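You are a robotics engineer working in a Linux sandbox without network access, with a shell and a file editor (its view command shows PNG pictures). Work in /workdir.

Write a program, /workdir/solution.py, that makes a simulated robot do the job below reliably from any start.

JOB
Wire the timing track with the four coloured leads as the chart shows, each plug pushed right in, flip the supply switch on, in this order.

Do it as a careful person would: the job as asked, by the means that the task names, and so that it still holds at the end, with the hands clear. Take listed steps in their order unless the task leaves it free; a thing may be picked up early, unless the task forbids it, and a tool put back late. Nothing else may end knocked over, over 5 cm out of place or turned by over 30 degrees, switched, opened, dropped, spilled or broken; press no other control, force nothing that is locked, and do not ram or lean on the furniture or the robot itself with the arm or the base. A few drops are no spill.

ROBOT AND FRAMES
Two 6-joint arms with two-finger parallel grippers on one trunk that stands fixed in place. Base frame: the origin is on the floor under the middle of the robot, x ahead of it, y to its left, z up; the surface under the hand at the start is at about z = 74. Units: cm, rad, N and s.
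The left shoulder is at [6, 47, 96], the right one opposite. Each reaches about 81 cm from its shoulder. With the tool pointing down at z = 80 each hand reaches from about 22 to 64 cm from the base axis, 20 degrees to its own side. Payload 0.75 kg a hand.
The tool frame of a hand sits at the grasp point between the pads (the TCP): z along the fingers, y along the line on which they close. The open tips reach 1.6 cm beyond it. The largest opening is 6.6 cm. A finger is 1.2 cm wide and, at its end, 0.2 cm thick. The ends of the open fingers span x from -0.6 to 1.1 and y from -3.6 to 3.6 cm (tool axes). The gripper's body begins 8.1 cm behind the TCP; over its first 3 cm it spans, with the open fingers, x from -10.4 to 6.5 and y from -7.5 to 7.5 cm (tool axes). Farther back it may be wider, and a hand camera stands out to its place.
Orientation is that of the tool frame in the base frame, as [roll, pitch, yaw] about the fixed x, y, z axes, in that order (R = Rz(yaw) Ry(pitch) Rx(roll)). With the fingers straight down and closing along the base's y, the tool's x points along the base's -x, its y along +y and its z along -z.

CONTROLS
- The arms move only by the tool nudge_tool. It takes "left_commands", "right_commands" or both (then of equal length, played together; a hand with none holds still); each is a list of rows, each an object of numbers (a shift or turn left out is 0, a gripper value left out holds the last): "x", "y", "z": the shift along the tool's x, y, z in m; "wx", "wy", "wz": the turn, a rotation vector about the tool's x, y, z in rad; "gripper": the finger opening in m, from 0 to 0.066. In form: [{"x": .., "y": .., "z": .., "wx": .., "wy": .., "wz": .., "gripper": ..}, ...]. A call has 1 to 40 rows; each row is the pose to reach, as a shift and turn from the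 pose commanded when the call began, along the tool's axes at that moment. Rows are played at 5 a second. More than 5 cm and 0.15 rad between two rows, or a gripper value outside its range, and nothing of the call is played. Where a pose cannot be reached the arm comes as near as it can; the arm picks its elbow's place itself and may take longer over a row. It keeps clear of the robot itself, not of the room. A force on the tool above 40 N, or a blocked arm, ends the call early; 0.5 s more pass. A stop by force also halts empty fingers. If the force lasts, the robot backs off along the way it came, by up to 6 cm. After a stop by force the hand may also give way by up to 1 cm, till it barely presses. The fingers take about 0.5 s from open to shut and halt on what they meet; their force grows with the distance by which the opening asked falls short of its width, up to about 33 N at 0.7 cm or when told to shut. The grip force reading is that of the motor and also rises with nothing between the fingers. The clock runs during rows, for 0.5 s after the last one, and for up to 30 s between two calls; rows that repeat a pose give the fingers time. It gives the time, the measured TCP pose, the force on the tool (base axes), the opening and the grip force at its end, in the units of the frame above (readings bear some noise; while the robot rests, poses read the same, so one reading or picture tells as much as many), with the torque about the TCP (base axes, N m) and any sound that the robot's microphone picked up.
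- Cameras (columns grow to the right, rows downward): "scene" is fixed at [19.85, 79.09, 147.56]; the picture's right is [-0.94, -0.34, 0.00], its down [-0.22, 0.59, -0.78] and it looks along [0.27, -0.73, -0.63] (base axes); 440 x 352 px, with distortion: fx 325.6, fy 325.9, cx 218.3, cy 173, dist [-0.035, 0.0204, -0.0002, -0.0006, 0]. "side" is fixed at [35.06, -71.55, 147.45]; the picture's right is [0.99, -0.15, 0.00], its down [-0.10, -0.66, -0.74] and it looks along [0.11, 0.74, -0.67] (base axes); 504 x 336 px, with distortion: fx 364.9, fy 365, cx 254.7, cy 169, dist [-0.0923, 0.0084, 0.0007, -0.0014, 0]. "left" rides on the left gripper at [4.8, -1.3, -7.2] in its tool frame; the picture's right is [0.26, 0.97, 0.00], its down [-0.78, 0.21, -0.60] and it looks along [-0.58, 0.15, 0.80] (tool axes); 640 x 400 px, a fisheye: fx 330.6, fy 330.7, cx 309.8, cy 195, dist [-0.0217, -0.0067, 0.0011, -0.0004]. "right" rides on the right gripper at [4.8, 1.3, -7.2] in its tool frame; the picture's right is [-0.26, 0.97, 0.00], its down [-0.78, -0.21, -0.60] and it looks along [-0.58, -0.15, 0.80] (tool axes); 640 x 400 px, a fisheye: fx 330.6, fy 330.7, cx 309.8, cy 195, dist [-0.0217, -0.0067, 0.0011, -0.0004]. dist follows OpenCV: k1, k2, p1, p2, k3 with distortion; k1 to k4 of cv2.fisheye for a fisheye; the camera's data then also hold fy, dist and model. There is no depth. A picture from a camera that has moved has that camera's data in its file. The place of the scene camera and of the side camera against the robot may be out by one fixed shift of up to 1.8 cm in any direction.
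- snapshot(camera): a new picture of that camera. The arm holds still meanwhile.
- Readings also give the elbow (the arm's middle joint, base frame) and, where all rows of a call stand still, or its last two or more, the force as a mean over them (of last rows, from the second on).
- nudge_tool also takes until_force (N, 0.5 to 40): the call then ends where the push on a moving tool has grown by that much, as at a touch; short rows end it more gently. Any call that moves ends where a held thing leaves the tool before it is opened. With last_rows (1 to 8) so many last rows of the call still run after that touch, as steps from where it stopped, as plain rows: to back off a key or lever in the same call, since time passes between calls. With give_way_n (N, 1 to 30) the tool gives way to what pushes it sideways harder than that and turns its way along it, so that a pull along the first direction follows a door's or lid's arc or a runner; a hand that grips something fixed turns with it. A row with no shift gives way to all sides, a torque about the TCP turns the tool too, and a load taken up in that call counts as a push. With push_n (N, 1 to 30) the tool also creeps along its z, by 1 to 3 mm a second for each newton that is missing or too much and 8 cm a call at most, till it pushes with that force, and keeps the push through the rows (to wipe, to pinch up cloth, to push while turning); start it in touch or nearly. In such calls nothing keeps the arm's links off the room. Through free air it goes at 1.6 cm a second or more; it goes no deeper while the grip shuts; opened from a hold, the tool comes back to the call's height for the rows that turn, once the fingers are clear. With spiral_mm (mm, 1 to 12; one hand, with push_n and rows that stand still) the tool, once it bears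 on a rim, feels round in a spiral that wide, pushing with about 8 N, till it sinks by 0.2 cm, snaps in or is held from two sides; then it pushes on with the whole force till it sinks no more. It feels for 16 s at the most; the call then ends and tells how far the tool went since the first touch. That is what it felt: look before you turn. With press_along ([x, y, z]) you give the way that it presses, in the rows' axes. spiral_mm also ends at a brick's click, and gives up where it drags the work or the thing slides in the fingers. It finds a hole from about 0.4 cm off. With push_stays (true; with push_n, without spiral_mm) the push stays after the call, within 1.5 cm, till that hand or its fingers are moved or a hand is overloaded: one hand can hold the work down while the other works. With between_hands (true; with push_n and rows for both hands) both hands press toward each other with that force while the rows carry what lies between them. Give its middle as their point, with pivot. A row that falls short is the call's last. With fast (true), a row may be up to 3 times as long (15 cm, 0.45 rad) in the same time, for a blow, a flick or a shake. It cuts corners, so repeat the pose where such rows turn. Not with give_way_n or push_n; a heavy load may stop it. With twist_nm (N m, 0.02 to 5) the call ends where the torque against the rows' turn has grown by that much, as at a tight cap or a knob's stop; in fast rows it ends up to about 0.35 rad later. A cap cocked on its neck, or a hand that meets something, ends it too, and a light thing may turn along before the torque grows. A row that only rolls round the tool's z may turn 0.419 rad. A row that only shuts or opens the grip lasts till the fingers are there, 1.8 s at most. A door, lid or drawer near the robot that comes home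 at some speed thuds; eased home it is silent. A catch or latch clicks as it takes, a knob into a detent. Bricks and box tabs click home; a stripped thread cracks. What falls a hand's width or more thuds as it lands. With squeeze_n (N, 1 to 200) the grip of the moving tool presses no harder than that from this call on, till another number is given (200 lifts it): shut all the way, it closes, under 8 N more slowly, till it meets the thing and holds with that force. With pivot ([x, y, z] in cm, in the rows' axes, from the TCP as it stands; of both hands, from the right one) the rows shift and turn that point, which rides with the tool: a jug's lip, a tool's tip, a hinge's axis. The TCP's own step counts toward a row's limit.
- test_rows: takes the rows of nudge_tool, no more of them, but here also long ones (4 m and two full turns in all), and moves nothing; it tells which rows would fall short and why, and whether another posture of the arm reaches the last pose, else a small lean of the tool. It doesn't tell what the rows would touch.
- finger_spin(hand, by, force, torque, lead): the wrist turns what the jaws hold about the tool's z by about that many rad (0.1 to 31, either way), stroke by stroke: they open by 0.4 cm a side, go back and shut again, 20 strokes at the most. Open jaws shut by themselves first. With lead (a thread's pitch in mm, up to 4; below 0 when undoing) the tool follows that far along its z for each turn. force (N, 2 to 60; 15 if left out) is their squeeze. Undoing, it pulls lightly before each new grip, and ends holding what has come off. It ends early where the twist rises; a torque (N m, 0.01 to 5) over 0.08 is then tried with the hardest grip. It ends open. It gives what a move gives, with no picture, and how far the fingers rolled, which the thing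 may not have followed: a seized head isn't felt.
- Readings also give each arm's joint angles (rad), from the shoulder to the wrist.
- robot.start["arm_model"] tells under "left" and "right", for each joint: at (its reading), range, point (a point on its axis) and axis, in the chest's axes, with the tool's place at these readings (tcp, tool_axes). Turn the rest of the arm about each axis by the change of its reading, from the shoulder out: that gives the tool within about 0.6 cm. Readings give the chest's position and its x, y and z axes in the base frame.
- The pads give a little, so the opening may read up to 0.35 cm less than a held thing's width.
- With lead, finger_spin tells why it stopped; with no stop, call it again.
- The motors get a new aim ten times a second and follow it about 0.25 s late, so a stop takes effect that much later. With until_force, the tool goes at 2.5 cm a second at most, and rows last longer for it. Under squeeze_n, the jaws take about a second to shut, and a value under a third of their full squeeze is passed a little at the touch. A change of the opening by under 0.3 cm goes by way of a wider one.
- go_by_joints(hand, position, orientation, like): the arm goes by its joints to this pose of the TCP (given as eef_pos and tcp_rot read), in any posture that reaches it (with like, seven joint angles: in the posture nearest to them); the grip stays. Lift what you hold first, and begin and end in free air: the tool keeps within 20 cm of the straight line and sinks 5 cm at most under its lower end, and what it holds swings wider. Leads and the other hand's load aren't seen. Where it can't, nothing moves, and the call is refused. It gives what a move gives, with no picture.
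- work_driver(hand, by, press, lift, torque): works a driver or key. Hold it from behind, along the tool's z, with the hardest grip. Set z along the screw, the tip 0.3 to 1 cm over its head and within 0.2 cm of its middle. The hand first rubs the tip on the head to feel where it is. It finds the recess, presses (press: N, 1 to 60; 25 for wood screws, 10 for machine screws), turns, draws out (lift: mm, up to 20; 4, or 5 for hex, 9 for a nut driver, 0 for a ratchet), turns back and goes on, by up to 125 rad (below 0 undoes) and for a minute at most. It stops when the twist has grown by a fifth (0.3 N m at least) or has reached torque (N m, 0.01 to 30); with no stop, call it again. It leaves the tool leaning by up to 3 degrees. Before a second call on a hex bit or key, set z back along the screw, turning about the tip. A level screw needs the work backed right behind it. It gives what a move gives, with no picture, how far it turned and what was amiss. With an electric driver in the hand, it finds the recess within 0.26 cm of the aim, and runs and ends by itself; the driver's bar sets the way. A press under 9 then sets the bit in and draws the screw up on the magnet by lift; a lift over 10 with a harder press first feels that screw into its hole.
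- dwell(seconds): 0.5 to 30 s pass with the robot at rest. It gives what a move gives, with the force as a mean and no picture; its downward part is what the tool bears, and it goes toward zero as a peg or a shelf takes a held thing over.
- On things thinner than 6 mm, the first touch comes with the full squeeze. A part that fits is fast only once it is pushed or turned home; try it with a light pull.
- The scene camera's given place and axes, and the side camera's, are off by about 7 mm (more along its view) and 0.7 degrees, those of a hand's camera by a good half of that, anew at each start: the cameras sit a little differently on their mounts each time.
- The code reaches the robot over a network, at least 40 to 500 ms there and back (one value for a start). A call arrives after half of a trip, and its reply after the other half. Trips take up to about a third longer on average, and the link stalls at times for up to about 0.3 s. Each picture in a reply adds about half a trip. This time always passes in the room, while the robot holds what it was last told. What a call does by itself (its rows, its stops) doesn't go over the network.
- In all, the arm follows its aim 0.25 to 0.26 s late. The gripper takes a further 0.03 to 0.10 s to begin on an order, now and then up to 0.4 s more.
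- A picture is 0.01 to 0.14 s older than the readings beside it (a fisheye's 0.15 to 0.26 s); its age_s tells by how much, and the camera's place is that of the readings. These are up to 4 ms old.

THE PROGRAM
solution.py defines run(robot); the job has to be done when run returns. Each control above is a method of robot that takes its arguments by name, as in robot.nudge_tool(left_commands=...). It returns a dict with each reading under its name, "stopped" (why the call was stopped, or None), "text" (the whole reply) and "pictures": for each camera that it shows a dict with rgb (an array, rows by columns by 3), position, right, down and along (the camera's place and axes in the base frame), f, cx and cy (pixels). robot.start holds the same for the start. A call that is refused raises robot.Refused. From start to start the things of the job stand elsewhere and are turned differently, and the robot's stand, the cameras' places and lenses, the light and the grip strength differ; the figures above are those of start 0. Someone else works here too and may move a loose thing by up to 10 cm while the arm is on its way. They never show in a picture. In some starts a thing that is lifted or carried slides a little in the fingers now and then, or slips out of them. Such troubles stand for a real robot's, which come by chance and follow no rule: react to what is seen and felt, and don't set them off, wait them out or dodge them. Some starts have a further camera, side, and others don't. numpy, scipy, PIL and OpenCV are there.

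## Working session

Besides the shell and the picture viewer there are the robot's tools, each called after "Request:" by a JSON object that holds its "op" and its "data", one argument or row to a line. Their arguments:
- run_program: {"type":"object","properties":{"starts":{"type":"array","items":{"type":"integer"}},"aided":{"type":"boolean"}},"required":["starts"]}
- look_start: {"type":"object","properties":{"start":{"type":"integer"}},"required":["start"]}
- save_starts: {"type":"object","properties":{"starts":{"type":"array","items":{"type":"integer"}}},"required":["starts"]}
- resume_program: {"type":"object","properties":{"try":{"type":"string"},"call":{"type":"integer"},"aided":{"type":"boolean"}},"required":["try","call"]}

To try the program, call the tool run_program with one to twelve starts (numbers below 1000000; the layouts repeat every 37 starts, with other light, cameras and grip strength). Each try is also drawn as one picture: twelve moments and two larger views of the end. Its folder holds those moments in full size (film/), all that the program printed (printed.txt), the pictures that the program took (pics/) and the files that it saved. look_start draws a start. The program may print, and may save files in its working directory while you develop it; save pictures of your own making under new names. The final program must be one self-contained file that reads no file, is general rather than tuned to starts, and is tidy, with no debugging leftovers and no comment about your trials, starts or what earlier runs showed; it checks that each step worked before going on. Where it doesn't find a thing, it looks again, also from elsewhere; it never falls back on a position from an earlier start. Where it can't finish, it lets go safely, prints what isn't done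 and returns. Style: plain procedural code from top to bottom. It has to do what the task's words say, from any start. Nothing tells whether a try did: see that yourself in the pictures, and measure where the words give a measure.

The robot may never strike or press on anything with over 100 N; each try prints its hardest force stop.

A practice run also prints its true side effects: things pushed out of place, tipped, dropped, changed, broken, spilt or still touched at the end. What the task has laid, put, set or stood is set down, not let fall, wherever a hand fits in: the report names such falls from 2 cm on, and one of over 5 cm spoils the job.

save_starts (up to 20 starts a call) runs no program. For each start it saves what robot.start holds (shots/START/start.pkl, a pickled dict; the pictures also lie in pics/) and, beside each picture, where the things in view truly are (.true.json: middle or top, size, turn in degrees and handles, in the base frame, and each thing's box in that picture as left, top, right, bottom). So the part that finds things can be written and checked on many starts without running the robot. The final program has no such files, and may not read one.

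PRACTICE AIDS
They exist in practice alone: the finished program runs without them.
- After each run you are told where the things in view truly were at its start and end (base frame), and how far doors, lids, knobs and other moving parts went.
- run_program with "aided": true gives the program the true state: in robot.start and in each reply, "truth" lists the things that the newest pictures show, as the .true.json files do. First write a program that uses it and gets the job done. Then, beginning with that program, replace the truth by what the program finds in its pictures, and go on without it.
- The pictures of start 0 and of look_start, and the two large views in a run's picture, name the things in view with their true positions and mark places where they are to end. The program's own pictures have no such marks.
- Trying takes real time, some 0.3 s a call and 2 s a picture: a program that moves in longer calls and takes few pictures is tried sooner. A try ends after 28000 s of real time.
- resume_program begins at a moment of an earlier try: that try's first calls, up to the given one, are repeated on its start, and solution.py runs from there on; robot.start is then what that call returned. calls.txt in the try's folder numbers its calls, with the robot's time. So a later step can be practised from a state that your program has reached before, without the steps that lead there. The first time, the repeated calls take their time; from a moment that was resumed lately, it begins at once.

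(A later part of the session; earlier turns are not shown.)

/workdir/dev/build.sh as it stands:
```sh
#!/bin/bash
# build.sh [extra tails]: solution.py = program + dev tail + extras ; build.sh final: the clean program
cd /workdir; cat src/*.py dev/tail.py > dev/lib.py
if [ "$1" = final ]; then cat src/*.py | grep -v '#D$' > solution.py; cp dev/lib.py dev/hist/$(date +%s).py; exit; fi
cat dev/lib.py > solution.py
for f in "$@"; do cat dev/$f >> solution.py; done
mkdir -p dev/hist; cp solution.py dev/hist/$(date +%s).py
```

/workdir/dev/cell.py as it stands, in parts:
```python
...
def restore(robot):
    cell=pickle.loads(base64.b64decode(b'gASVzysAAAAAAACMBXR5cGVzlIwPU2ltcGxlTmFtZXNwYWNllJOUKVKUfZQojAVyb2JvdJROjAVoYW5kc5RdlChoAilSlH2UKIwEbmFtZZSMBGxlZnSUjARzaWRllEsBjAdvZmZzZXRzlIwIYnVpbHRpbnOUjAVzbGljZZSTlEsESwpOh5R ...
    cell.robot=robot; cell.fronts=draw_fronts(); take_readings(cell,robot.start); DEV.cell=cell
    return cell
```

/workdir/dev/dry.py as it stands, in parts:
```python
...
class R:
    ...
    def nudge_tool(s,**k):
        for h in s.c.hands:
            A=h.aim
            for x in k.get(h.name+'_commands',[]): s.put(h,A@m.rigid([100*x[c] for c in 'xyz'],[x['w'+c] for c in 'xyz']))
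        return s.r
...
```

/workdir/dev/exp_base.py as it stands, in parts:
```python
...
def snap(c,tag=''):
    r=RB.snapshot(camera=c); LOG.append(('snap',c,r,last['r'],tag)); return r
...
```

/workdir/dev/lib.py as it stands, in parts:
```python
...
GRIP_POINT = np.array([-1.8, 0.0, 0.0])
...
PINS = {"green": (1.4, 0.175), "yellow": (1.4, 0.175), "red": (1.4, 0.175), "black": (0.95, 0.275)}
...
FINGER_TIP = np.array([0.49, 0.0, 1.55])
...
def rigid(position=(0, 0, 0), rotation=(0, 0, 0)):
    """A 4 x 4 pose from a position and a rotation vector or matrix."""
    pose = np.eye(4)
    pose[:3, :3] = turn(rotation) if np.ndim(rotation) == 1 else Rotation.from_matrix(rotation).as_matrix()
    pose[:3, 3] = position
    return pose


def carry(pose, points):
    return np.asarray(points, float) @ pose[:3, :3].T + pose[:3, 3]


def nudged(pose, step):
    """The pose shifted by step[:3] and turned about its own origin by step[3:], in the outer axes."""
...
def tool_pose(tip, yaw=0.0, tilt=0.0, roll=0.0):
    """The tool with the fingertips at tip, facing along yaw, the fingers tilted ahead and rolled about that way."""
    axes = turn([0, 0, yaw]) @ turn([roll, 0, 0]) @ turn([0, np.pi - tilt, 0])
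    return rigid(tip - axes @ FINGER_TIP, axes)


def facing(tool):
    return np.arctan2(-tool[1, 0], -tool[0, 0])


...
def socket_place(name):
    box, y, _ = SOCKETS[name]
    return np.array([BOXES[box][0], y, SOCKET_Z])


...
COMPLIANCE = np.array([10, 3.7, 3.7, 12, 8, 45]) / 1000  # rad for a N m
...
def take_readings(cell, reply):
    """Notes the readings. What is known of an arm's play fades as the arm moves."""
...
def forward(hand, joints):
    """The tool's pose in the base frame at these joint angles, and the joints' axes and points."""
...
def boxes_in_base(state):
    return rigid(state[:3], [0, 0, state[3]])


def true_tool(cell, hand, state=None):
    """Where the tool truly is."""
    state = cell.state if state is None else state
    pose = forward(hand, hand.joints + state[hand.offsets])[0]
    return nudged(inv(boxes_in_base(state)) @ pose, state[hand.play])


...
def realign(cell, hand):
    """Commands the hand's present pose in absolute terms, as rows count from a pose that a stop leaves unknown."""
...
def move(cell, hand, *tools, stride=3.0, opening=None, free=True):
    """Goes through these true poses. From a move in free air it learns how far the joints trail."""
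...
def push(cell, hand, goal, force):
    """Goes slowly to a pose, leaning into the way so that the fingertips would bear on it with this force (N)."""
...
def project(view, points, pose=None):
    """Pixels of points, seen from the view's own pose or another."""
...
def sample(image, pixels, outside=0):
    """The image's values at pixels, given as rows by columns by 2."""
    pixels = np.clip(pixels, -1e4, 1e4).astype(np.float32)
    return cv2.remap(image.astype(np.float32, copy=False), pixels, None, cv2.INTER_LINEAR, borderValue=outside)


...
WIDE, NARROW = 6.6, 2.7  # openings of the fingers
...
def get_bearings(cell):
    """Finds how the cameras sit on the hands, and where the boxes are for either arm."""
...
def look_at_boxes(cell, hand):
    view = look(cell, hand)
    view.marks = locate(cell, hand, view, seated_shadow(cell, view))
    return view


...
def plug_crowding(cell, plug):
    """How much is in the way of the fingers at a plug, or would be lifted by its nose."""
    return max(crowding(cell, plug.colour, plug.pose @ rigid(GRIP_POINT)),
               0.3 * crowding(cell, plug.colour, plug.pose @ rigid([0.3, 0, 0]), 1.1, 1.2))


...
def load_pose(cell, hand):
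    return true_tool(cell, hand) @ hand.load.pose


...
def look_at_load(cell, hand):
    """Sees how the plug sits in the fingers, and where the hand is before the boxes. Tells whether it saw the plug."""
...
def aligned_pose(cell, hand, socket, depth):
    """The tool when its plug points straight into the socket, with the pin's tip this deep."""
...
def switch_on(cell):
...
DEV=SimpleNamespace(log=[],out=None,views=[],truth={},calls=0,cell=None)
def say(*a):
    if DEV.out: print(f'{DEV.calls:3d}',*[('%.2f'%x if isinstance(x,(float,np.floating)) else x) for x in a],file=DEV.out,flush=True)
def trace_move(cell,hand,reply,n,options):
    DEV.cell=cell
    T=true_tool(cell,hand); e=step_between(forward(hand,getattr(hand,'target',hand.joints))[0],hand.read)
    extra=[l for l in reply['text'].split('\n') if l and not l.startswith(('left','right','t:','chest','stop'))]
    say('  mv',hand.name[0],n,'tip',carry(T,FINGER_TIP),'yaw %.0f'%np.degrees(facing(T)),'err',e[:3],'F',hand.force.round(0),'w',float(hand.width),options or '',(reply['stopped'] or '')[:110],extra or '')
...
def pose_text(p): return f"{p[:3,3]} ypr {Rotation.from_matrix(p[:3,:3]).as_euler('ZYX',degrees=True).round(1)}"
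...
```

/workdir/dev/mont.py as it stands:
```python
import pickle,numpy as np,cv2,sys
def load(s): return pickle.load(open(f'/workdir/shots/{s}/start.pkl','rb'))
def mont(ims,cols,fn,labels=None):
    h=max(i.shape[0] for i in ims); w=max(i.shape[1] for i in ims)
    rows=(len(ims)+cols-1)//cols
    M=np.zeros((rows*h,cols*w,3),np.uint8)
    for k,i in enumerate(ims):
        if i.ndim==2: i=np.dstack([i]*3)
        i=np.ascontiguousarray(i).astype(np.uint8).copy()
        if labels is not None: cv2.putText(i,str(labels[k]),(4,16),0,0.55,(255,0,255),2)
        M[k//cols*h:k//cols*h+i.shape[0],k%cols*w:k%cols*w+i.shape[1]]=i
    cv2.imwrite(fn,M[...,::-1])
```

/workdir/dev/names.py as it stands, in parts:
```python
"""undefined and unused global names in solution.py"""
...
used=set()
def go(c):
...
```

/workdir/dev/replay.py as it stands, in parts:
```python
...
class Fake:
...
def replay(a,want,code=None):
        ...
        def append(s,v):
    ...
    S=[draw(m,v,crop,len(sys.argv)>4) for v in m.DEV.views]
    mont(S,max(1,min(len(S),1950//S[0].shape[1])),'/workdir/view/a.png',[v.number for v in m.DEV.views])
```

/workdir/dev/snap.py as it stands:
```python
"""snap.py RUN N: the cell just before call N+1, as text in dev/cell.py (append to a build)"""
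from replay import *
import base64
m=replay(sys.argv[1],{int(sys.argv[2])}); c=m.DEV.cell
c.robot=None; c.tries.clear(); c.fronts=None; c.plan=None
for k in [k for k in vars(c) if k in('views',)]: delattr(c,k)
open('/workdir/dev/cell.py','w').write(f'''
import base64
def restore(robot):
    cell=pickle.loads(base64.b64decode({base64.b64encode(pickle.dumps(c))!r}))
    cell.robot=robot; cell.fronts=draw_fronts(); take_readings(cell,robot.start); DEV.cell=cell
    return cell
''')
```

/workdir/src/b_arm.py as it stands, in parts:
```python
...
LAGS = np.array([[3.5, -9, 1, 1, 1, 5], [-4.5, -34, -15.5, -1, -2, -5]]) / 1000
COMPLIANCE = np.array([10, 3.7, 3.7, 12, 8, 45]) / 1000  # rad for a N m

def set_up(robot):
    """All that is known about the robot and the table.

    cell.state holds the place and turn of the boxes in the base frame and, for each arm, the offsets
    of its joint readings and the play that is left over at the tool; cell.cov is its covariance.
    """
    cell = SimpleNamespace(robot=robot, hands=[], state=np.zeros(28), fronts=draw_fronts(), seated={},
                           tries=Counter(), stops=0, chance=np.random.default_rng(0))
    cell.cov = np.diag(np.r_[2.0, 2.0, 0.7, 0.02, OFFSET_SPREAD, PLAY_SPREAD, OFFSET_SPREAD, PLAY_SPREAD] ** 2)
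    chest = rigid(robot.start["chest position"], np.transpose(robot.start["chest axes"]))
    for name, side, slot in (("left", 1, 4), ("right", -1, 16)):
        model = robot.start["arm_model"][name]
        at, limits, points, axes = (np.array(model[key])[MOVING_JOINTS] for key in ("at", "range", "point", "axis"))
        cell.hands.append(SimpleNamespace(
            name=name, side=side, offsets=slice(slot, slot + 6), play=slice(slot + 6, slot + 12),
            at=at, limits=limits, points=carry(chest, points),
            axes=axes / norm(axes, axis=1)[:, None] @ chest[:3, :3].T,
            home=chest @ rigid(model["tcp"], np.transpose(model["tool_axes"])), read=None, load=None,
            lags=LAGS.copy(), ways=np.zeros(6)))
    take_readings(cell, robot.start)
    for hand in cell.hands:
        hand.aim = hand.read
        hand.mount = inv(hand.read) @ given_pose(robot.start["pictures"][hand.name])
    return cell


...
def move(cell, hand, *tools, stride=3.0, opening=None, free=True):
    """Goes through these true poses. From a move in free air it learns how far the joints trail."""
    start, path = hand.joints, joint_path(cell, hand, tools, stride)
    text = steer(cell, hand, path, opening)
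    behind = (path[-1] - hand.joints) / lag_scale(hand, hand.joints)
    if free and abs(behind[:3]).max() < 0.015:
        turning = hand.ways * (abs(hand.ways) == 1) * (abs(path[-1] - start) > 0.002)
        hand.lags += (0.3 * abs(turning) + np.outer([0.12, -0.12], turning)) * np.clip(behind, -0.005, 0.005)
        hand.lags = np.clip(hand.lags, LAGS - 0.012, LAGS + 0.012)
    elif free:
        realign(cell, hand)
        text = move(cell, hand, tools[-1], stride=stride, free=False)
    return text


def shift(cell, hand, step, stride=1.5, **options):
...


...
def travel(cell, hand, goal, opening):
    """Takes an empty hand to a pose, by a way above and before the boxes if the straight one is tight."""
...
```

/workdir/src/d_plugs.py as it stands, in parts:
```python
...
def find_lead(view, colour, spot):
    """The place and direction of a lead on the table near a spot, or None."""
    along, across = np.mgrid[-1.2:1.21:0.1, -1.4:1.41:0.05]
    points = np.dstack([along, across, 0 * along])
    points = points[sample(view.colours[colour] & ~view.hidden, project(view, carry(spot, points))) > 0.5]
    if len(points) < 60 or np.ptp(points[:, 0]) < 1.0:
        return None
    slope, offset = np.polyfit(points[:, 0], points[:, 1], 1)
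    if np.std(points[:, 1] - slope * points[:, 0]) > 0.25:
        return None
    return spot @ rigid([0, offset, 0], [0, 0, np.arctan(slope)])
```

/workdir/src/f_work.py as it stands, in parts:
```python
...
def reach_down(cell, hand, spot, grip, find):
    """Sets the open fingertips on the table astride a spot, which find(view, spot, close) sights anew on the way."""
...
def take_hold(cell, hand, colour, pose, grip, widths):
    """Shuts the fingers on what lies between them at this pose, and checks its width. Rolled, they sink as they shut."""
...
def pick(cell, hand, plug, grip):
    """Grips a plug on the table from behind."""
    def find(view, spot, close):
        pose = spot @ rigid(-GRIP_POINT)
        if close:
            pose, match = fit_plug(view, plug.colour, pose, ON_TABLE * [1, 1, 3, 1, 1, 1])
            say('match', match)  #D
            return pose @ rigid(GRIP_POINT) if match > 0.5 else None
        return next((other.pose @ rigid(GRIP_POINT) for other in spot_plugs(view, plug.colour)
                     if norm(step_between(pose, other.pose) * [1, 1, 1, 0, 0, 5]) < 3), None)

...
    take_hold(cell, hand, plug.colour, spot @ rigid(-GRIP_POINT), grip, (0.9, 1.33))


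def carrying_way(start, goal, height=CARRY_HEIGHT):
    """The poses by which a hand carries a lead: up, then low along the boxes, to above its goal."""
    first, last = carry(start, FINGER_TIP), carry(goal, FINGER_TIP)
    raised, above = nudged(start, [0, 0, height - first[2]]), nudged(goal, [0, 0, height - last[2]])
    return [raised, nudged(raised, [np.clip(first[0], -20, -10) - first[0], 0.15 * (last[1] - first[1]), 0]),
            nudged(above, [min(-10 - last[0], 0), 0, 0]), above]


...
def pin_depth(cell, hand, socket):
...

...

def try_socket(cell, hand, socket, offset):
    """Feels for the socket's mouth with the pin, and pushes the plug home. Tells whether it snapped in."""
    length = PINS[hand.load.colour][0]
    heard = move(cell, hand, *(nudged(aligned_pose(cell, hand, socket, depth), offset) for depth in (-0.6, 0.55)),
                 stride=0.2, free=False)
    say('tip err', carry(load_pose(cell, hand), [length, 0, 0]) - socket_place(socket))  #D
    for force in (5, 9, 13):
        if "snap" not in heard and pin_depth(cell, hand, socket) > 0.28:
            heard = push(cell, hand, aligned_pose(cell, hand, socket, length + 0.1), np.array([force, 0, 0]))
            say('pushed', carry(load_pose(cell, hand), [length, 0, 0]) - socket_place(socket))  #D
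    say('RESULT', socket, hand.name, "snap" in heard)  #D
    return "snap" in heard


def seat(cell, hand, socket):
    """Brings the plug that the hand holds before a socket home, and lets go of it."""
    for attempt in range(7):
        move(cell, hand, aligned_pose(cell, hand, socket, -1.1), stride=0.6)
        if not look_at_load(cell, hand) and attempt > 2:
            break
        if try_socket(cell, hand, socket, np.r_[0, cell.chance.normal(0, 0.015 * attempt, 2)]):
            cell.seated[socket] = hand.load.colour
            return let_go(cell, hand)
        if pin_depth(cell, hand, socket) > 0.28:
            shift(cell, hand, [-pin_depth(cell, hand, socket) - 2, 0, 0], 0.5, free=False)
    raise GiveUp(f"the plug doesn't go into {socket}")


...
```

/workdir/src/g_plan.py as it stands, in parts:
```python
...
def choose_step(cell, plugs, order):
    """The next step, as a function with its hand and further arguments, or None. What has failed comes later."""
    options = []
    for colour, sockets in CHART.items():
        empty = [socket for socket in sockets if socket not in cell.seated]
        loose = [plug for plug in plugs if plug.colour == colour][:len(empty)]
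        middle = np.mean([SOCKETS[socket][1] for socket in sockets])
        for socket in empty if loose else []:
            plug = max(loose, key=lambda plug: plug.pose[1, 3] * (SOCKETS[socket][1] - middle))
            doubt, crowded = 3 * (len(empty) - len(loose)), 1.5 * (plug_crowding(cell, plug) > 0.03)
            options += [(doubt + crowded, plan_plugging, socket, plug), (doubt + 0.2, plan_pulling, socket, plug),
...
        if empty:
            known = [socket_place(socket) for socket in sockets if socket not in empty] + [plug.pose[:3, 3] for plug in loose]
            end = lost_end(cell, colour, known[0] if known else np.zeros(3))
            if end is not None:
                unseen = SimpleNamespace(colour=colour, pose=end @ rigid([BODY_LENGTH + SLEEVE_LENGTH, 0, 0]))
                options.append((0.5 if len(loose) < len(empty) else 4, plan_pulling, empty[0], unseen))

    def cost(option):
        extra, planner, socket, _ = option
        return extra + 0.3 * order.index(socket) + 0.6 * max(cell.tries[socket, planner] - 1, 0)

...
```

```bash
cd /workdir; python3 -c "
import pickle
L=pickle.load(open('runs/016_start63/log.pkl','rb')); print([l for l in L[22][2]['text'].split('\n') if not l.startswith(('left','right','chest'))])
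L=pickle.load(open('runs/014_start42/log.pkl','rb')); print([l for l in L[4][2]['text'].split('\n') if not l.startswith(('left','right','chest'))], list(L[5][2]))"
cat > dev/x3.py <<'E'
def raw(cell,hand,n=3,**kw):
    r=cell.robot.nudge_tool(**{hand.name+'_commands':[{}]*n},**kw); take_readings(cell,r); trace_move(cell,hand,r,n,'t %.1f'%r['t']); return r
def give(cell,hand):
    pose, axes, points = forward(hand, hand.joints)
    J=np.cross(axes, carry(pose, FINGER_TIP) - points) @ boxes_in_base(cell.state)[:3, :3]
    return J.T@(COMPLIANCE*J[:,0]/100)
def main(robot):
    cell=restore(robot); hand=[h for h in cell.hands if h.load][0]; socket='2' if hand.name=='left' else 'DC OUT'
    length=PINS[hand.load.colour][0]; k=0
    tip=lambda: carry(load_pose(cell, hand), [length, 0, 0]) - socket_place(socket)
    g=give(cell,hand); say('TIP give',g)
    for i in range(36):
        if i%6==0: move(cell,hand,aligned_pose(cell,hand,socket,-1.1),stride=.4,free=False); look_at_load(cell,hand)
        move(cell, hand, *(aligned_pose(cell, hand, socket, d) for d in (-.8,-0.2)), stride=0.25, free=False); b=tip()
        if i%3==2:
            push(cell,hand,aligned_pose(cell,hand,socket,.75),np.array([2.,0,0]))
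        else:
            d=np.r_[1,(0.0,0.5)[i%3]*g[1:]/g[0]]
            raw(cell,hand,8,press_along=(true_tool(cell,hand)[:3,:3].T@d/norm(d)).tolist(),push_n=5)
        say('TIP','ABC'[i%3],b,tip(),hand.force.round())
        if i%3<2: realign(cell,hand)
E
dev/build.sh cell.py x3.py
```

```text
['t: 386.5', 'the right tool went since the first touch: [0.55, 0.03, 0.05]', 'heard: snap', 'stops so far: 1, the hardest at 40 N', 'stopped in row 3 (right hand): the force on the tool passed its limit at 40 N (the readings are from after the stop); the commanded pose is now the measured one']
['t: 236.6'] ['stopped', 'text', 't', 'left_eef_pos', 'left_tcp_rot', 'left_contact_force', 'left_mean force', 'left_wrist_torque', 'left_gripper_width', 'left_finger_force', 'left_joint angles', 'left_elbow', 'right_eef_pos', 'right_tcp_rot', 'right_contact_force', 'right_mean force', 'right_wrist_torque', 'right_gripper_width', 'right_finger_force', 'right_joint angles', 'right_elbow', "left joints allow a turn about the tool's z of", 'the left tool went since the first touch', 'chest position', 'chest axes', 'heard', 'stopped in row 3 (left hand)', 'pictures']
```

Request:
{"op": "resume_program", "data": {
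  "try": "011_start42",
  "call": 158
}}

```text
start 42: the program ran to its end; ended at 427 s after 108 calls; force stops 0; side effects: red lead a is still touched; picture: runs/018_start42/film.png
truly, at the start (base frame, cm): yellow lead middle [21.9, -5.8, 74.2]; yellow plug middle [24.1, 18.9, 74.6], turned -15.0 degrees; yellow plug middle [21.2, -30.7, 74.6], turned -7.0 degrees; black lead middle [27.5, 6.3, 74.2]; black plug middle [27.4, 31.0, 74.6], turned 0.0 degrees; black plug middle [25.9, -18.3, 74.6], turned -12.0 degrees; red lead middle [36.1, -1.8, 74.2]; red plug middle [36.2, 23.4, 74.6], turned 0.0 degrees; red plug middle [35.9, -27.1, 74.6], turned 0.0 degrees; green lead middle [42.7, 2.0, 74.2]; green plug middle [42.0, 27.2, 74.6], turned 2.0 degrees; green plug middle [43.5, -23.3, 74.6], turned 2.0 degrees; supply switch middle [54.1, -13.0, 81.5], turned to -12.0 degrees (shut -12.0, open 12.0)
truly, at the end (base frame, cm): yellow lead middle [21.9, -5.8, 74.2]; yellow plug middle [24.1, 18.9, 74.6], turned -15.0 degrees; yellow plug middle [21.2, -30.7, 74.6], turned -7.0 degrees; black lead middle [27.5, 6.3, 74.2]; black plug middle [27.4, 31.0, 74.6], turned 0.0 degrees; black plug middle [25.9, -18.3, 74.6], turned -12.0 degrees; red lead middle [40.6, -8.9, 75.7]; red plug middle [47.8, 10.4, 78.0], turned -88.0 degrees; red plug middle [50.2, -27.5, 78.0], turned 91.0 degrees; green lead middle [37.0, 27.1, 75.8]; green plug middle [50.2, 38.0, 78.0], turned -90.0 degrees; green plug middle [48.7, 15.2, 78.0], turned -88.0 degrees; supply switch middle [54.1, -13.0, 81.5], turned to -12.0 degrees (shut -12.0, open 12.0); playmat middle [53.5, -43.3, 76.0], its own corners [[46.8, -34.4, 74.5], [45.1, -51.7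, 74.5], [57.9, -49.3, 74.5], [58.8, -34.4, 74.5]], 27% lying open; wiring chart middle [83.0, 9.3, 87.3], turned -94.0 degrees; mat tray middle [53.5, -43.5, 75.7], turned -90.0 degrees
truly, parts that move: supply switch turns from -12 (shut) to 12 (open) degrees: -12 at the start, -12 to -12 on the way, -12 at the end
```

```bash
cd /workdir; dev/sp 018_start42 | sort -k3,3 -s
```

```text
 4 TIP A [-0.22 -0.13 0.04] [ 0.21 -0.18 -0.14] [-9. 7. 5.]
 12 TIP A [-0.33 -0.04 -0.01] [ 0.86 -0.02 -0.09] [-14. 12. 5.]
 22 TIP A [-0.22 -0.1 -0.03] [ 0.24 -0.17 -0.15] [-10. 7. 6.]
 30 TIP A [-0.35 -0.16 0.1 ] [ 0.17 -0.23 -0.14] [-8. 3. 5.]
 40 TIP A [-0.19 -0.05 0. ] [ 0.89 -0.02 -0.03] [-14. 12. 4.]
 48 TIP A [-0.32 0.06 0.04] [ 0.87 -0.02 -0.03] [-14. 11. 4.]
 58 TIP A [-0.31 -0.12 -0.05] [ 0.25 -0.15 -0.15] [-8. 5. 6.]
 66 TIP A [-0.36 -0.14 0. ] [ 0.11 -0.48 -0.37] [-13. 9. 3.]
 76 TIP A [-0.28 -0.08 0.02] [ 0.28 -0.13 -0.1 ] [-9. 6. 6.]
 84 TIP A [-0.26 -0.02 0.08] [ 0.89 -0.01 -0.05] [-14. 12. 5.]
 94 TIP A [-0.26 -0.11 0.04] [ 0.26 -0.15 -0.11] [-9. 6. 5.]
102 TIP A [-0.29 -0.05 -0. ] [ 0.87 -0.02 -0.07] [-12. 12. 4.]
 7 TIP B [-0.26 -0.13 -0. ] [ 0.63 -0.02 -0.08] [-11. 8. 1.]
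 15 TIP B [-0.28 -0.03 -0.02] [ 0.58 -0.01 -0.08] [-12. 9. 2.]
 25 TIP B [-0.35 -0.1 -0.02] [ 0.55 -0.01 -0.1 ] [-13. 10. 2.]
 33 TIP B [-0.33 0.04 -0.04] [ 0.57 -0.02 -0.09] [-12. 10. 3.]
 43 TIP B [-0.18 -0.01 -0.01] [ 0.76 -0.01 -0.01] [-12. 10. 3.]
 51 TIP B [-0.34 -0. 0.04] [ 0.59 -0. -0.01] [-14. 11. 2.]
 61 TIP B [-0.3 -0.04 -0.07] [ 0.79 -0.02 -0.06] [-11. 10. 2.]
 69 TIP B [-0.24 -0.05 0.01] [ 0.56 -0.02 -0.06] [-13. 11. 2.]
 79 TIP B [-0.21 -0.05 0.04] [ 0.58 -0. -0.06] [-14. 10. 2.]
 87 TIP B [-0.29 -0.11 -0.04] [ 0.8 -0.02 -0.06] [-11. 11. 3.]
 97 TIP B [-0.28 -0.09 0.13] [ 0.57 -0.05 -0.04] [-11. 8. 2.]
105 TIP B [-0.33 -0.09 0.03] [ 0.6 -0.03 -0.04] [-12. 8. 3.]
 10 TIP C [-0.3 -0.09 -0.11] [ 0.55 -0.04 -0.06] [-12. 10. 3.]
 18 TIP C [-0.27 -0.02 -0.01] [ 0.42 0.01 -0.09] [-10. 7. 1.]
 28 TIP C [-0.31 -0.04 -0.02] [ 0.55 -0.01 -0.07] [-7. 5. 4.]
 36 TIP C [-0.32 0.01 -0. ] [ 0.57 0.01 -0.09] [-12. 11. 4.]
 46 TIP C [-0.32 -0.13 0.04] [ 0.55 0. -0.01] [-10. 8. 4.]
 54 TIP C [-0.28 -0. -0.03] [ 0.53 0.02 -0.04] [-11. 10. 3.]
 64 TIP C [-0.25 -0.1 -0.05] [ 0.51 -0.03 -0.08] [-12. 11. 4.]
 72 TIP C [-0.31 -0.02 -0.02] [ 0.44 -0. -0.06] [-12. 10. 1.]
 82 TIP C [-0.3 0.02 0.06] [ 0.51 0.01 -0.06] [-9. 6. 2.]
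 90 TIP C [-0.29 -0.09 0.04] [ 0.25 -0.11 -0.12] [-15. 13. 5.]
100 TIP C [-0.33 -0.1 0.05] [ 0.49 -0.03 -0.04] [-11. 10. 4.]
108 TIP C [-0.4 -0.11 0.09] [ 0.54 -0.03 -0.07] [-12. 10. 3.]
 2 load [ 1.3 0.03 -1.85] ypr [ 0.4 21.2 1.1] 0.90
 20 load [ 1.3 0.03 -1.84] ypr [ 0.5 21. 1.3] 0.90
 38 load [ 1.3 0.03 -1.83] ypr [ 0.4 20.3 0.5] 0.87
 56 load [ 1.29 0.02 -1.82] ypr [ 0.4 20.5 0.7] 0.89
 74 load [ 1.29 0.03 -1.8 ] ypr [ 0.5 20.3 0.7] 0.87
 92 load [ 1.31 0.03 -1.81] ypr [ 0.3 19.6 0.1] 0.89
 0 TIP give [0.19 0.11 0.06]
108 END real 192 cpu 3 sim 426.70
```

```bash
cd /workdir
cat dev/plans.py; python3 dev/plans.py 011_start42 "208,500"
```

```text
"""plans.py RUN [first,last call]: the plan of the table (true colours) at each survey"""
import sys; sys.path.insert(0,'/workdir/dev')
from replay import *
d=rundir(sys.argv[1]); os.environ['KEEP']='1'; a,b=eval(sys.argv[2]) if len(sys.argv)>2 else (0,9999)
sp=importlib.util.spec_from_file_location('m',os.environ.get('CODE') or d+'/solution.py'); m=importlib.util.module_from_spec(sp); sp.loader.exec_module(m)
import collections; m.DEV.views=collections.deque(maxlen=4); ims=[];lab=[]
cs=m.choose_step; k=float(os.environ.get('K',5))
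def choose(cell,*args):
    r=cs(cell,*args); plugs=args[0] if args else cell.loose
    if m.DEV.calls<a: return r
    x,y=np.mgrid[6:-37:-1/k,62:-27:-1/k]; P=np.dstack([x,y,0*x+.3]); im=np.zeros(P.shape,np.float32); near=0*x+99
    for v in m.DEV.views:
        px=m.project(v,P); dist=np.linalg.norm(P-v.pose[:3,3],axis=2); bt=(m.sample(v.hidden,px,1)<.01)&(dist<near)&(v.pose[2,3]>20); near[bt]=dist[bt]; im[bt]=m.sample(v.balanced,px)[bt]*225
    im=np.clip(im,0,255).astype(np.uint8); Q=lambda p:(int((62-p[1])*k),int((6-p[0])*k))
    for p in plugs: cv2.circle(im,Q(m.carry(p.pose,[2,0,0])),2,(0,120,255),-1)
    if r:
        for g in r[2:]:
            g=getattr(g,'pose',g)
            if np.ndim(g)==2: cv2.circle(im,Q(g[:3,3]),9,(255,0,255),1)
    ims.append(im); lab.append(f'{m.DEV.calls} {r[0].__name__ if r else None} {r[1].name if r else ""}'); return r
m.choose_step=choose; os.chdir('/tmp')
try: m.run(Fake(pickle.load(open(d+'/log.pkl','rb')),b))
except Done: pass
mont(ims,min(len(ims),1950//ims[0].shape[1]),'/workdir/view/b.png',lab)
```

View /workdir/view/b.png

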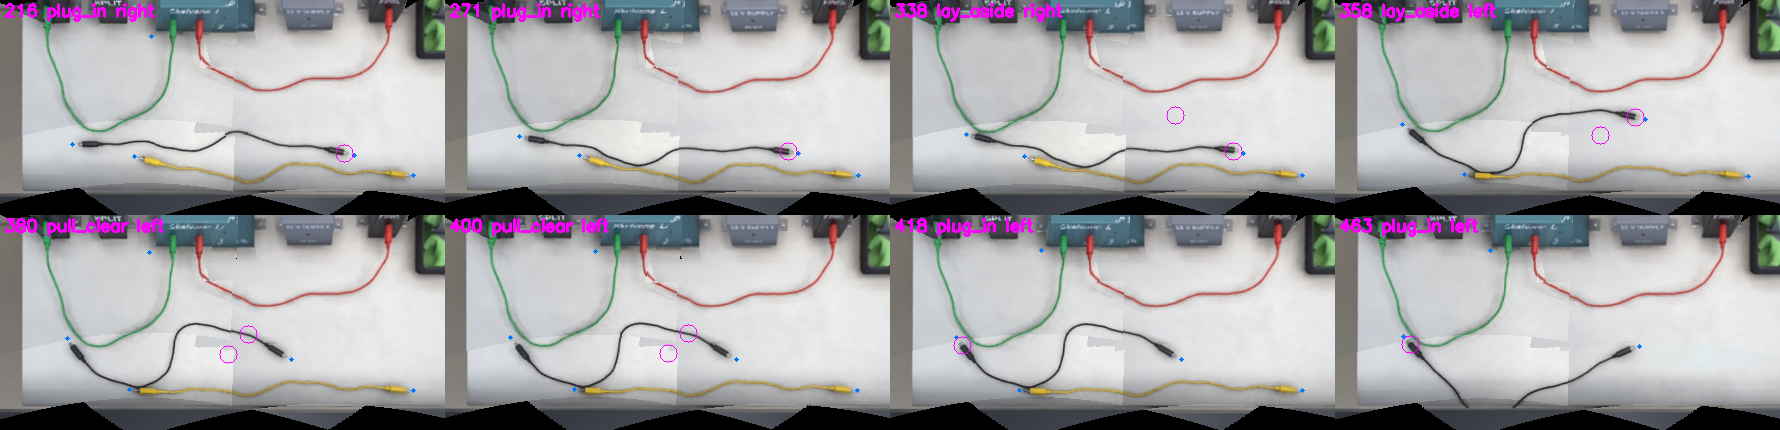

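```bash
cd /workdir/dev; cat > t8.py <<'E'
import json,numpy as np,glob
for s in range(37):
    T={(t['name'],tuple(t['centre'])):t for f in glob.glob(f'../shots/{s}/pics/000_*.true.json') for t in json.load(open(f))['things']}.values()
    sw=[t for t in T if 'switch' in t['name']][0]['centre']; O=np.array([sw[0]-4.1,sw[1],74]); R=[]
    for c in ('green','red','black','yellow'):
        P=sorted([t['centre']-O for t in T if t['name'].startswith(c)],key=lambda p:-p[1])
        R.append((-np.mean([p[0] for p in P]),c[0]+' '+' '.join('%3.0f,%3.0f'%tuple(p[:2]) for p in (P[0],P[-1]))))
    print('%2d'%s,'%.0f,%3.0f'%tuple(O[:2]),' | '.join(r[1] for r in sorted(R)))
E
python3 t8.py
```

```text
 0 55,-13 r  -6, 40  -6,-11 | g -15, 49  -9, -1 | b -22, 52 -19,  2 | y -26, 35 -24,-16
 1 50,-13 g  -9, 51  -8,  0 | r -14, 34 -13,-17 | b -16, 52 -21,  2 | y -23, 34 -25,-17
 2 50,-13 g  -4, 46  -6, -5 | r -17, 33 -14,-17 | b -22, 53 -22,  3 | y -28, 45 -29, -6
 3 50,-13 g -11, 44  -2, -6 | r  -7, 35 -11,-15 | b -22, 42 -23, -8 | y -23, 33 -28,-18
 4 55, -8 g  -2, 46 -10, -4 | r  -7, 44 -14, -6 | b -19, 46 -21, -4 | y -24, 38 -29,-12
 5 50,-13 g  -8, 40  -6,-10 | r -14, 36 -14,-14 | b -23, 44 -24, -5 | y -26, 32 -29,-18
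 6 50,-23 g  -4, 34  -0,-16 | r  -5, 44 -14, -6 | b -16, 53 -14,  3 | y -23, 33 -16,-17
 7 50,-13 r  -6, 36 -14,-14 | g -16, 43  -6, -6 | y -16, 53 -26,  3 | b -28, 36 -21,-12
 8 50,-18 r  -5, 34  -4,-16 | g -17, 47 -11, -3 | b -23, 40 -24,-10 | y -28, 42 -28, -9
 9 55,-13 g  -1, 50  -6,  0 | r -15, 37 -12,-13 | b -27, 49 -19, -0 | y -27, 38 -24,-12
10 55,-13 g  -2, 51 -10,  1 | r -15, 41 -21, -9 | b -24, 52 -14,  3 | y -26, 43 -26, -8
11 50,-23 g  -8, 39  -8,-12 | r -16, 34 -15,-17 | b -28, 42 -21, -7 | y -23, 38 -26,-12
12 55,-13 g  -1, 36 -13,-11 | r -14, 34  -6,-16 | y -23, 33 -24,-17 | b -21, 42 -28, -7
13 55,-13 g -10, 50  -4,  0 | r -16, 30 -21,-21 | b -16, 50 -24,  1 | y -26, 47 -28, -4
14 55, -8 g -14, 46  -4, -3 | r  -5, 36 -16,-13 | b -21, 47 -19, -3 | y -26, 35 -25,-16
15 50,-18 g  -7, 39 -13,-11 | r -16, 34  -8,-16 | b -16, 52 -20,  2 | y -26, 50 -27, -0
16 50,-13 g  -2, 52  -8,  2 | r -14, 35 -10,-15 | b -15, 53 -23,  3 | y -26, 45 -24, -6
17 55,-13 r  -0, 51  -9,  2 | g -12, 46  -3, -3 | b -21, 44 -20, -6 | y -29, 34 -22,-16
18 50,-13 g  -4, 50  -4,  0 | r  -7, 36  -9,-14 | b -16, 51 -14,  1 | y -25, 31 -23,-20
19 55, -8 r   1, 34  -7,-14 | g -10, 46  -3, -2 | b -15, 50 -19, -0 | y -29, 35 -26,-15
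20 50,-13 r  -6, 48  -5, -2 | g  -1, 52 -11,  4 | b  -6, 36 -12,-13 | y -26, 37 -20,-13
21 55,-13 r  -4, 40  -4,-10 | g -10, 37   0,-12 | y -26, 32 -20,-18 | b -21, 40 -28, -9
22 50,-18 g -10, 34 -20,-15 | r -14, 47 -17, -4 | b -18, 33 -29,-16 | y -28, 41 -27, -9
23 50,-23 r  -2, 45  -6, -5 | g -13, 36  -6,-14 | y -25, 30 -20,-20 | b -23, 42 -24, -7
24 55,-13 g   0, 44 -10, -5 | r  -7, 35  -7,-15 | b -19, 51 -14,  1 | y -24, 34 -20,-17
25 55,-13 g  -2, 53  -2,  2 | r  -4, 34  -4,-16 | b -19, 37 -26,-12 | y -26, 34 -22,-16
26 55, -8 g   1, 53  -9,  5 | r  -6, 36  -6,-12 | b -13, 34 -13,-16 | y -25, 43 -25, -7
27 50,-13 g  -0, 42  -4, -8 | r  -6, 32 -10,-18 | b -18, 50  -9,  2 | y -26, 49 -28, -1
28 50,-13 g  -4, 43 -10, -7 | b -13, 53  -9,  3 | y -24, 31 -12,-18 | r -14, 34 -24,-16
29 50,-13 r  -7, 46  -3, -4 | g -12, 37  -7,-12 | b  -6, 34 -12,-16 | y -29, 46 -28, -5
30 50,-13 r -16, 33  -5,-16 | g -12, 33 -11,-17 | b -15, 51 -19,  1 | y -27, 47 -26, -3
31 50,-13 b -18, 49  -6,  0 | g -14, 46 -12, -4 | r -23, 36 -20,-15 | y -28, 37 -29,-13
32 50,-13 g -10, 44  -2, -6 | r -16, 32 -13,-19 | b -19, 50 -19,  1 | y -27, 32 -28,-18
33 50,-13 g  -2, 37 -13,-12 | b -15, 51 -19,  2 | r -14, 40 -21,-10 | y -28, 46 -29, -4
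34 50,-13 g  -2, 50  -3, -1 | r  -5, 36  -6,-15 | b -26, 47 -22, -3 | y -28, 37 -26,-14
35 50,-13 g  -4, 47  -7, -3 | r  -7, 36 -13,-14 | b -24, 45 -20, -5 | y -27, 38 -27,-12
36 50,-13 g  -2, 45 -13, -3 | b  -9, 31 -14,-18 | r -16, 40 -21,-10 | y -30, 34 -28,-16
```

```bash
cd /workdir; dev/tr 011_start42 380 390 "sight|mv|lost"; cat > dev/t9.py <<'E'
from replay import *
want={int(a) for a in sys.argv[2].split(',')}
m=replay(sys.argv[1],want); S=[]
for v in m.DEV.views:
    im=np.clip(v.rgb,0,255).astype(np.uint8); k=im.copy(); k[v.colours[sys.argv[3]]&~v.hidden]=(255,0,255); S+=[im[::-1,::-1],k[::-1,::-1]]
pickle.dump(m.DEV.views[:],open('/tmp/views.pkl','wb'))
mont([cv2.resize(s,None,fx=.75,fy=.75) for s in S],4,'/workdir/view/a.png',[v.number for v in m.DEV.views for _ in 'ab'])
E
cd dev; python3 t9.py 011_start42 390,408,560,578 black
```

```text
381 mv r 7 tip [-14.32 -21.08 29.21] yaw 14 err [0.19 -0.07 0.36] F [1. 0. 4.] w 6.59 
382 mv r 0 tip [-14.4 -21.1 29.22] yaw 14 err [0.12 -0.09 0.37] F [-4. -2. -3.] w 6.59 BY JOINTS 
383 mv r 2 tip [-14.37 -21.09 28.99] yaw 15 err [0.14 -0.08 0.14] F [9. 4. 2.] w 6.59 
384 mv l 19 tip [-17.22 13.58 6.77] yaw -112 err [0.22 -0.06 -0.17] F [-7. 11. 1.] w 2.68 
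385 sight [-17.88 12.28 0.2] ypr [-107.6 0. 0.]
386 mv l 4 tip [-17.72 12.01 1.9] yaw -108 err [0.18 -0.19 0.05] F [-6. 10. 2.] w 2.01 
387 sight [-17.87 12.28 0.2] ypr [-108.4 0. 0.]
388 mv l 5 tip [-17.62 12.03 0.04] yaw -108 err [0.26 -0.16 0.24] F [1. -2. 3.] w 2.01 
389 mv l 2 tip [-17.61 12.03 0.02] yaw -108 err [0.27 -0.16 0.47] F [4. -6. 8.] w 2.02 
390 lost True
```

View /workdir/view/a.png

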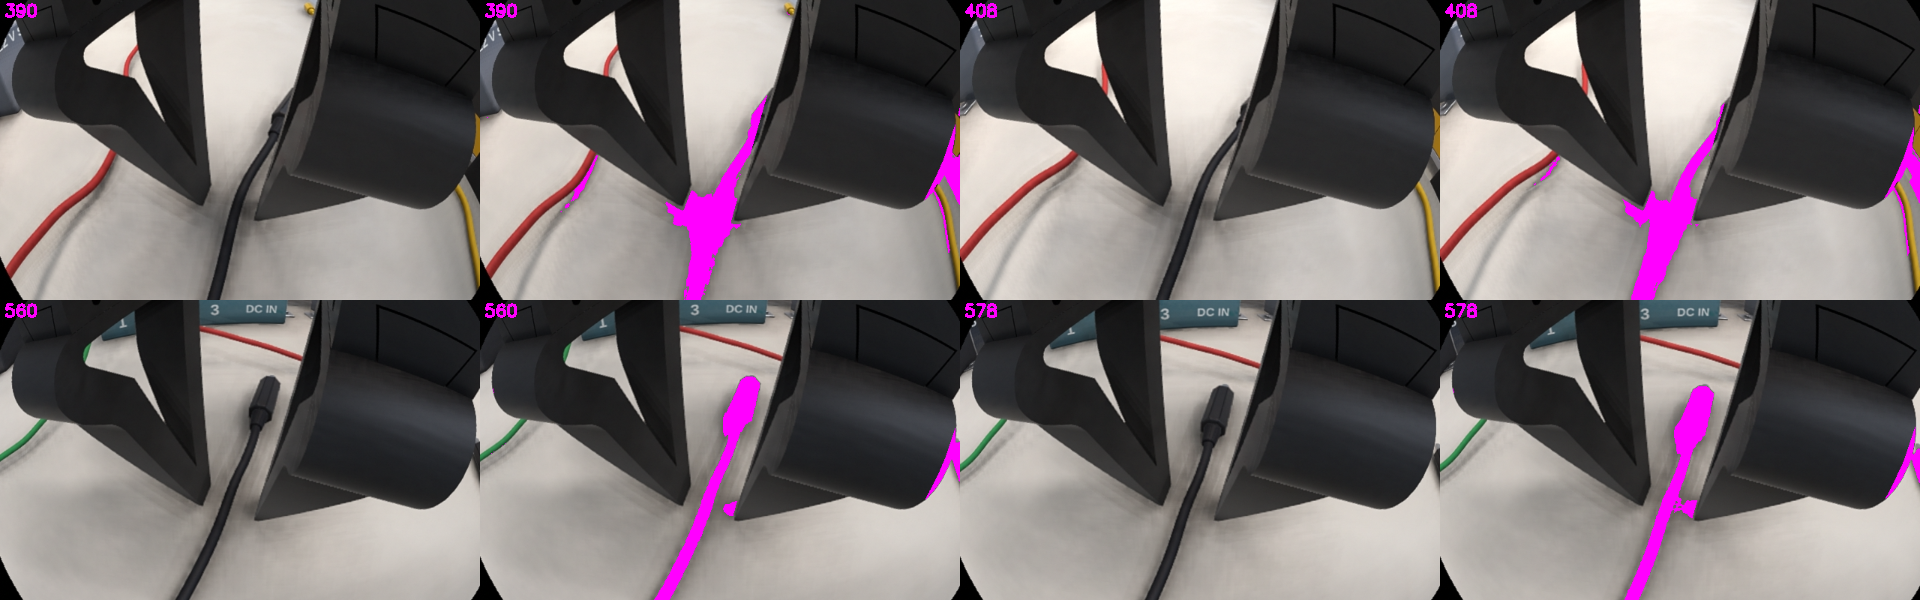

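```bash
cd /workdir; cat > /tmp/e2.py <<'E'
import sys; sys.path.insert(0,'/workdir/dev'); from ed import *
f='src/b_arm.py'
fn(f,'push','''
def yielding(cell, hand):
    """Which way the command must run ahead of the fingertips for them to bear straight on the boxes."""
    pose, axes, points = forward(hand, hand.joints)
    levers = np.cross(axes, carry(pose, FINGER_TIP) - points) @ boxes_in_base(cell.state)[:3, :3]
    way = levers.T @ (COMPLIANCE * levers[:, 0])
    return way / way[0]


def press(cell, hand, way, rows, **options):
    """Lets the robot press along a way by feel, after which the hand must be realigned. Gives the reply's text."""
    along = (true_tool(cell, hand)[:3, :3].T @ way / norm(way)).tolist()
    reply = cell.robot.nudge_tool(**{hand.name + "_commands": [{}] * rows}, press_along=along, **options)
    take_readings(cell, reply)
    trace_move(cell, hand, reply, rows, options)  #D
    return reply["text"]
''')
sub(f,"COMPLIANCE = np.array([10, 3.7, 3.7, 12, 8, 45]) / 1000  # rad for a N m","COMPLIANCE = np.array([10, 3.7, 3.7, 12, 8, 45]) / 1000  # of the joints, in rad for a N m")
sub(f,"(0.3 * abs(turning) + np.outer([0.12, -0.12], turning))","(0.2 * abs(turning) + np.outer([0.1, -0.1], turning))")
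f='src/f_work.py'
fn(f,'try_socket','''
def try_socket(cell, hand, socket, offset):
    """Feels lightly for the socket with the pin and, once it has entered, pushes on. Tells whether it snapped in."""
    move(cell, hand, *(nudged(aligned_pose(cell, hand, socket, depth), offset) for depth in (-0.7, -0.2)),
         stride=0.25, free=False)
    tip = lambda: carry(load_pose(cell, hand), [PINS[hand.load.colour][0], 0, 0]) - socket_place(socket); log = [tip()]  #D
    press(cell, hand, yielding(cell, hand) + [1, 0, 0], 8, push_n=5)
    log.append(tip())  #D
    snapped = pin_depth(cell, hand, socket) > 0.3 * PINS[hand.load.colour][0] and push_home(cell, hand)
    realign(cell, hand)
    say('RESULT', socket, hand.name, *log, tip(), snapped)  #D
    return snapped


def push_home(cell, hand):
    return any("snap" in press(cell, hand, np.array([1, 0, 0]), 3, push_n=force, spiral_mm=1) for force in (11, 15))
''')
sub(f,'''        if pin_depth(cell, hand, socket) > 0.28:
            shift(cell, hand, [-pin_depth(cell, hand, socket) - 2, 0, 0], 0.5, free=False)
''','''        shift(cell, hand, [-1.8 * pin_depth(cell, hand, socket) - 1.1, 0, 0], 0.4, free=False)
''')
sub(f,"np.clip(first[0], -20, -10) - first[0], 0.15 *","np.clip(first[0], -15, -10) - first[0], 0.15 *")
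sub(f,'''    spot = reach_down(cell, hand, plug.pose @ rigid(GRIP_POINT), grip, find)
    take_hold(cell, hand, plug.colour, spot @ rigid(-GRIP_POINT), grip, (0.9, 1.33))
''','''    cell.misses[plug.colour] += 1
    spot = reach_down(cell, hand, plug.pose @ rigid(GRIP_POINT), grip, find)
    take_hold(cell, hand, plug.colour, spot @ rigid(-GRIP_POINT), grip, (0.9, 1.33))
    cell.misses[plug.colour] = 0
''')
sub('src/b_arm.py',"tries=Counter(), stops=0","tries=Counter(), misses=Counter(), stops=0")
f='src/g_plan.py'
sub(f,'''            doubt, crowded = 3 * (len(empty) - len(loose)), 1.5 * (plug_crowding(cell, plug) > 0.03)
            options += [(doubt + crowded, plan_plugging, socket, plug), (doubt + 0.2, plan_pulling, socket, plug),
                        (doubt + crowded + 0.1, plan_laying_aside, socket, plug)]''','''            doubt = 3 * (len(empty) - len(loose))
            hard = 1.5 * (plug_crowding(cell, plug) > 0.03) + 0.2 * cell.misses[colour]
            options += [(doubt + hard, plan_plugging, socket, plug), (doubt + 0.55, plan_pulling, socket, plug),
                        (doubt + hard + 0.5, plan_laying_aside, socket, plug)]''')
sub(f,"extra + 0.3 * order.index(socket) + 0.6 * max(cell.tries[socket, planner] - 1, 0)","extra + 0.6 * order.index(socket) + 0.1 * cell.tries[socket, planner] ** 2")
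f='src/d_plugs.py'
sub(f,'''    points = points[sample(view.colours[colour] & ~view.hidden, project(view, carry(spot, points))) > 0.5]
''','''    pixels = project(view, carry(spot, points))
    found, grey = sample(view.colours[colour] & ~view.hidden, pixels) > 0.5, sample(view.balanced.mean(2), pixels)
    if colour == "black" and found.any():
        found &= grey < np.percentile(grey[found], 15) + 0.08
    points = points[found]
''')
E
python3 /tmp/e2.py; cat > dev/x4.py <<'E'
def main(robot):
    cell=set_up(robot); get_bearings(cell); switch_on(cell)
    hand=cell.hands[1]
    for tip,yaw,tilt in (([0,-3,13],.9,.2),([3,-4,12],1.4,.3)):
        travel(cell, hand, tool_pose(np.array(tip), yaw, tilt), WIDE); look_at_boxes(cell,hand)
E
dev/build.sh x4.py; python3 dev/names.py; cd dev; python3 - <<'E'
import pickle,lib; from lib import *
for v in pickle.load(open('/tmp/views.pkl','rb')):
    T=v.pose@inv(rigid([4.28,-1.58,-7.11],np.transpose([[.26,.97,0],[-.78,.21,-.6],[-.58,.15,.8]])))
    s=find_lead(v,'black',rigid([*carry(T,FINGER_TIP)[:2],.2],[0,0,facing(T)])); print(s is not None and pose_text(s))
E
```

```text
unused []
[-17.9   12.11   0.2 ] ypr [-108.2    0.     0. ]
[-17.72  12.96   0.2 ] ypr [-104.5    0.     0. ]
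[-20.3   19.67   0.2 ] ypr [-25.3   0.    0. ]
[-19.32  19.2    0.2 ] ypr [-28.6   0.    0. ]
```

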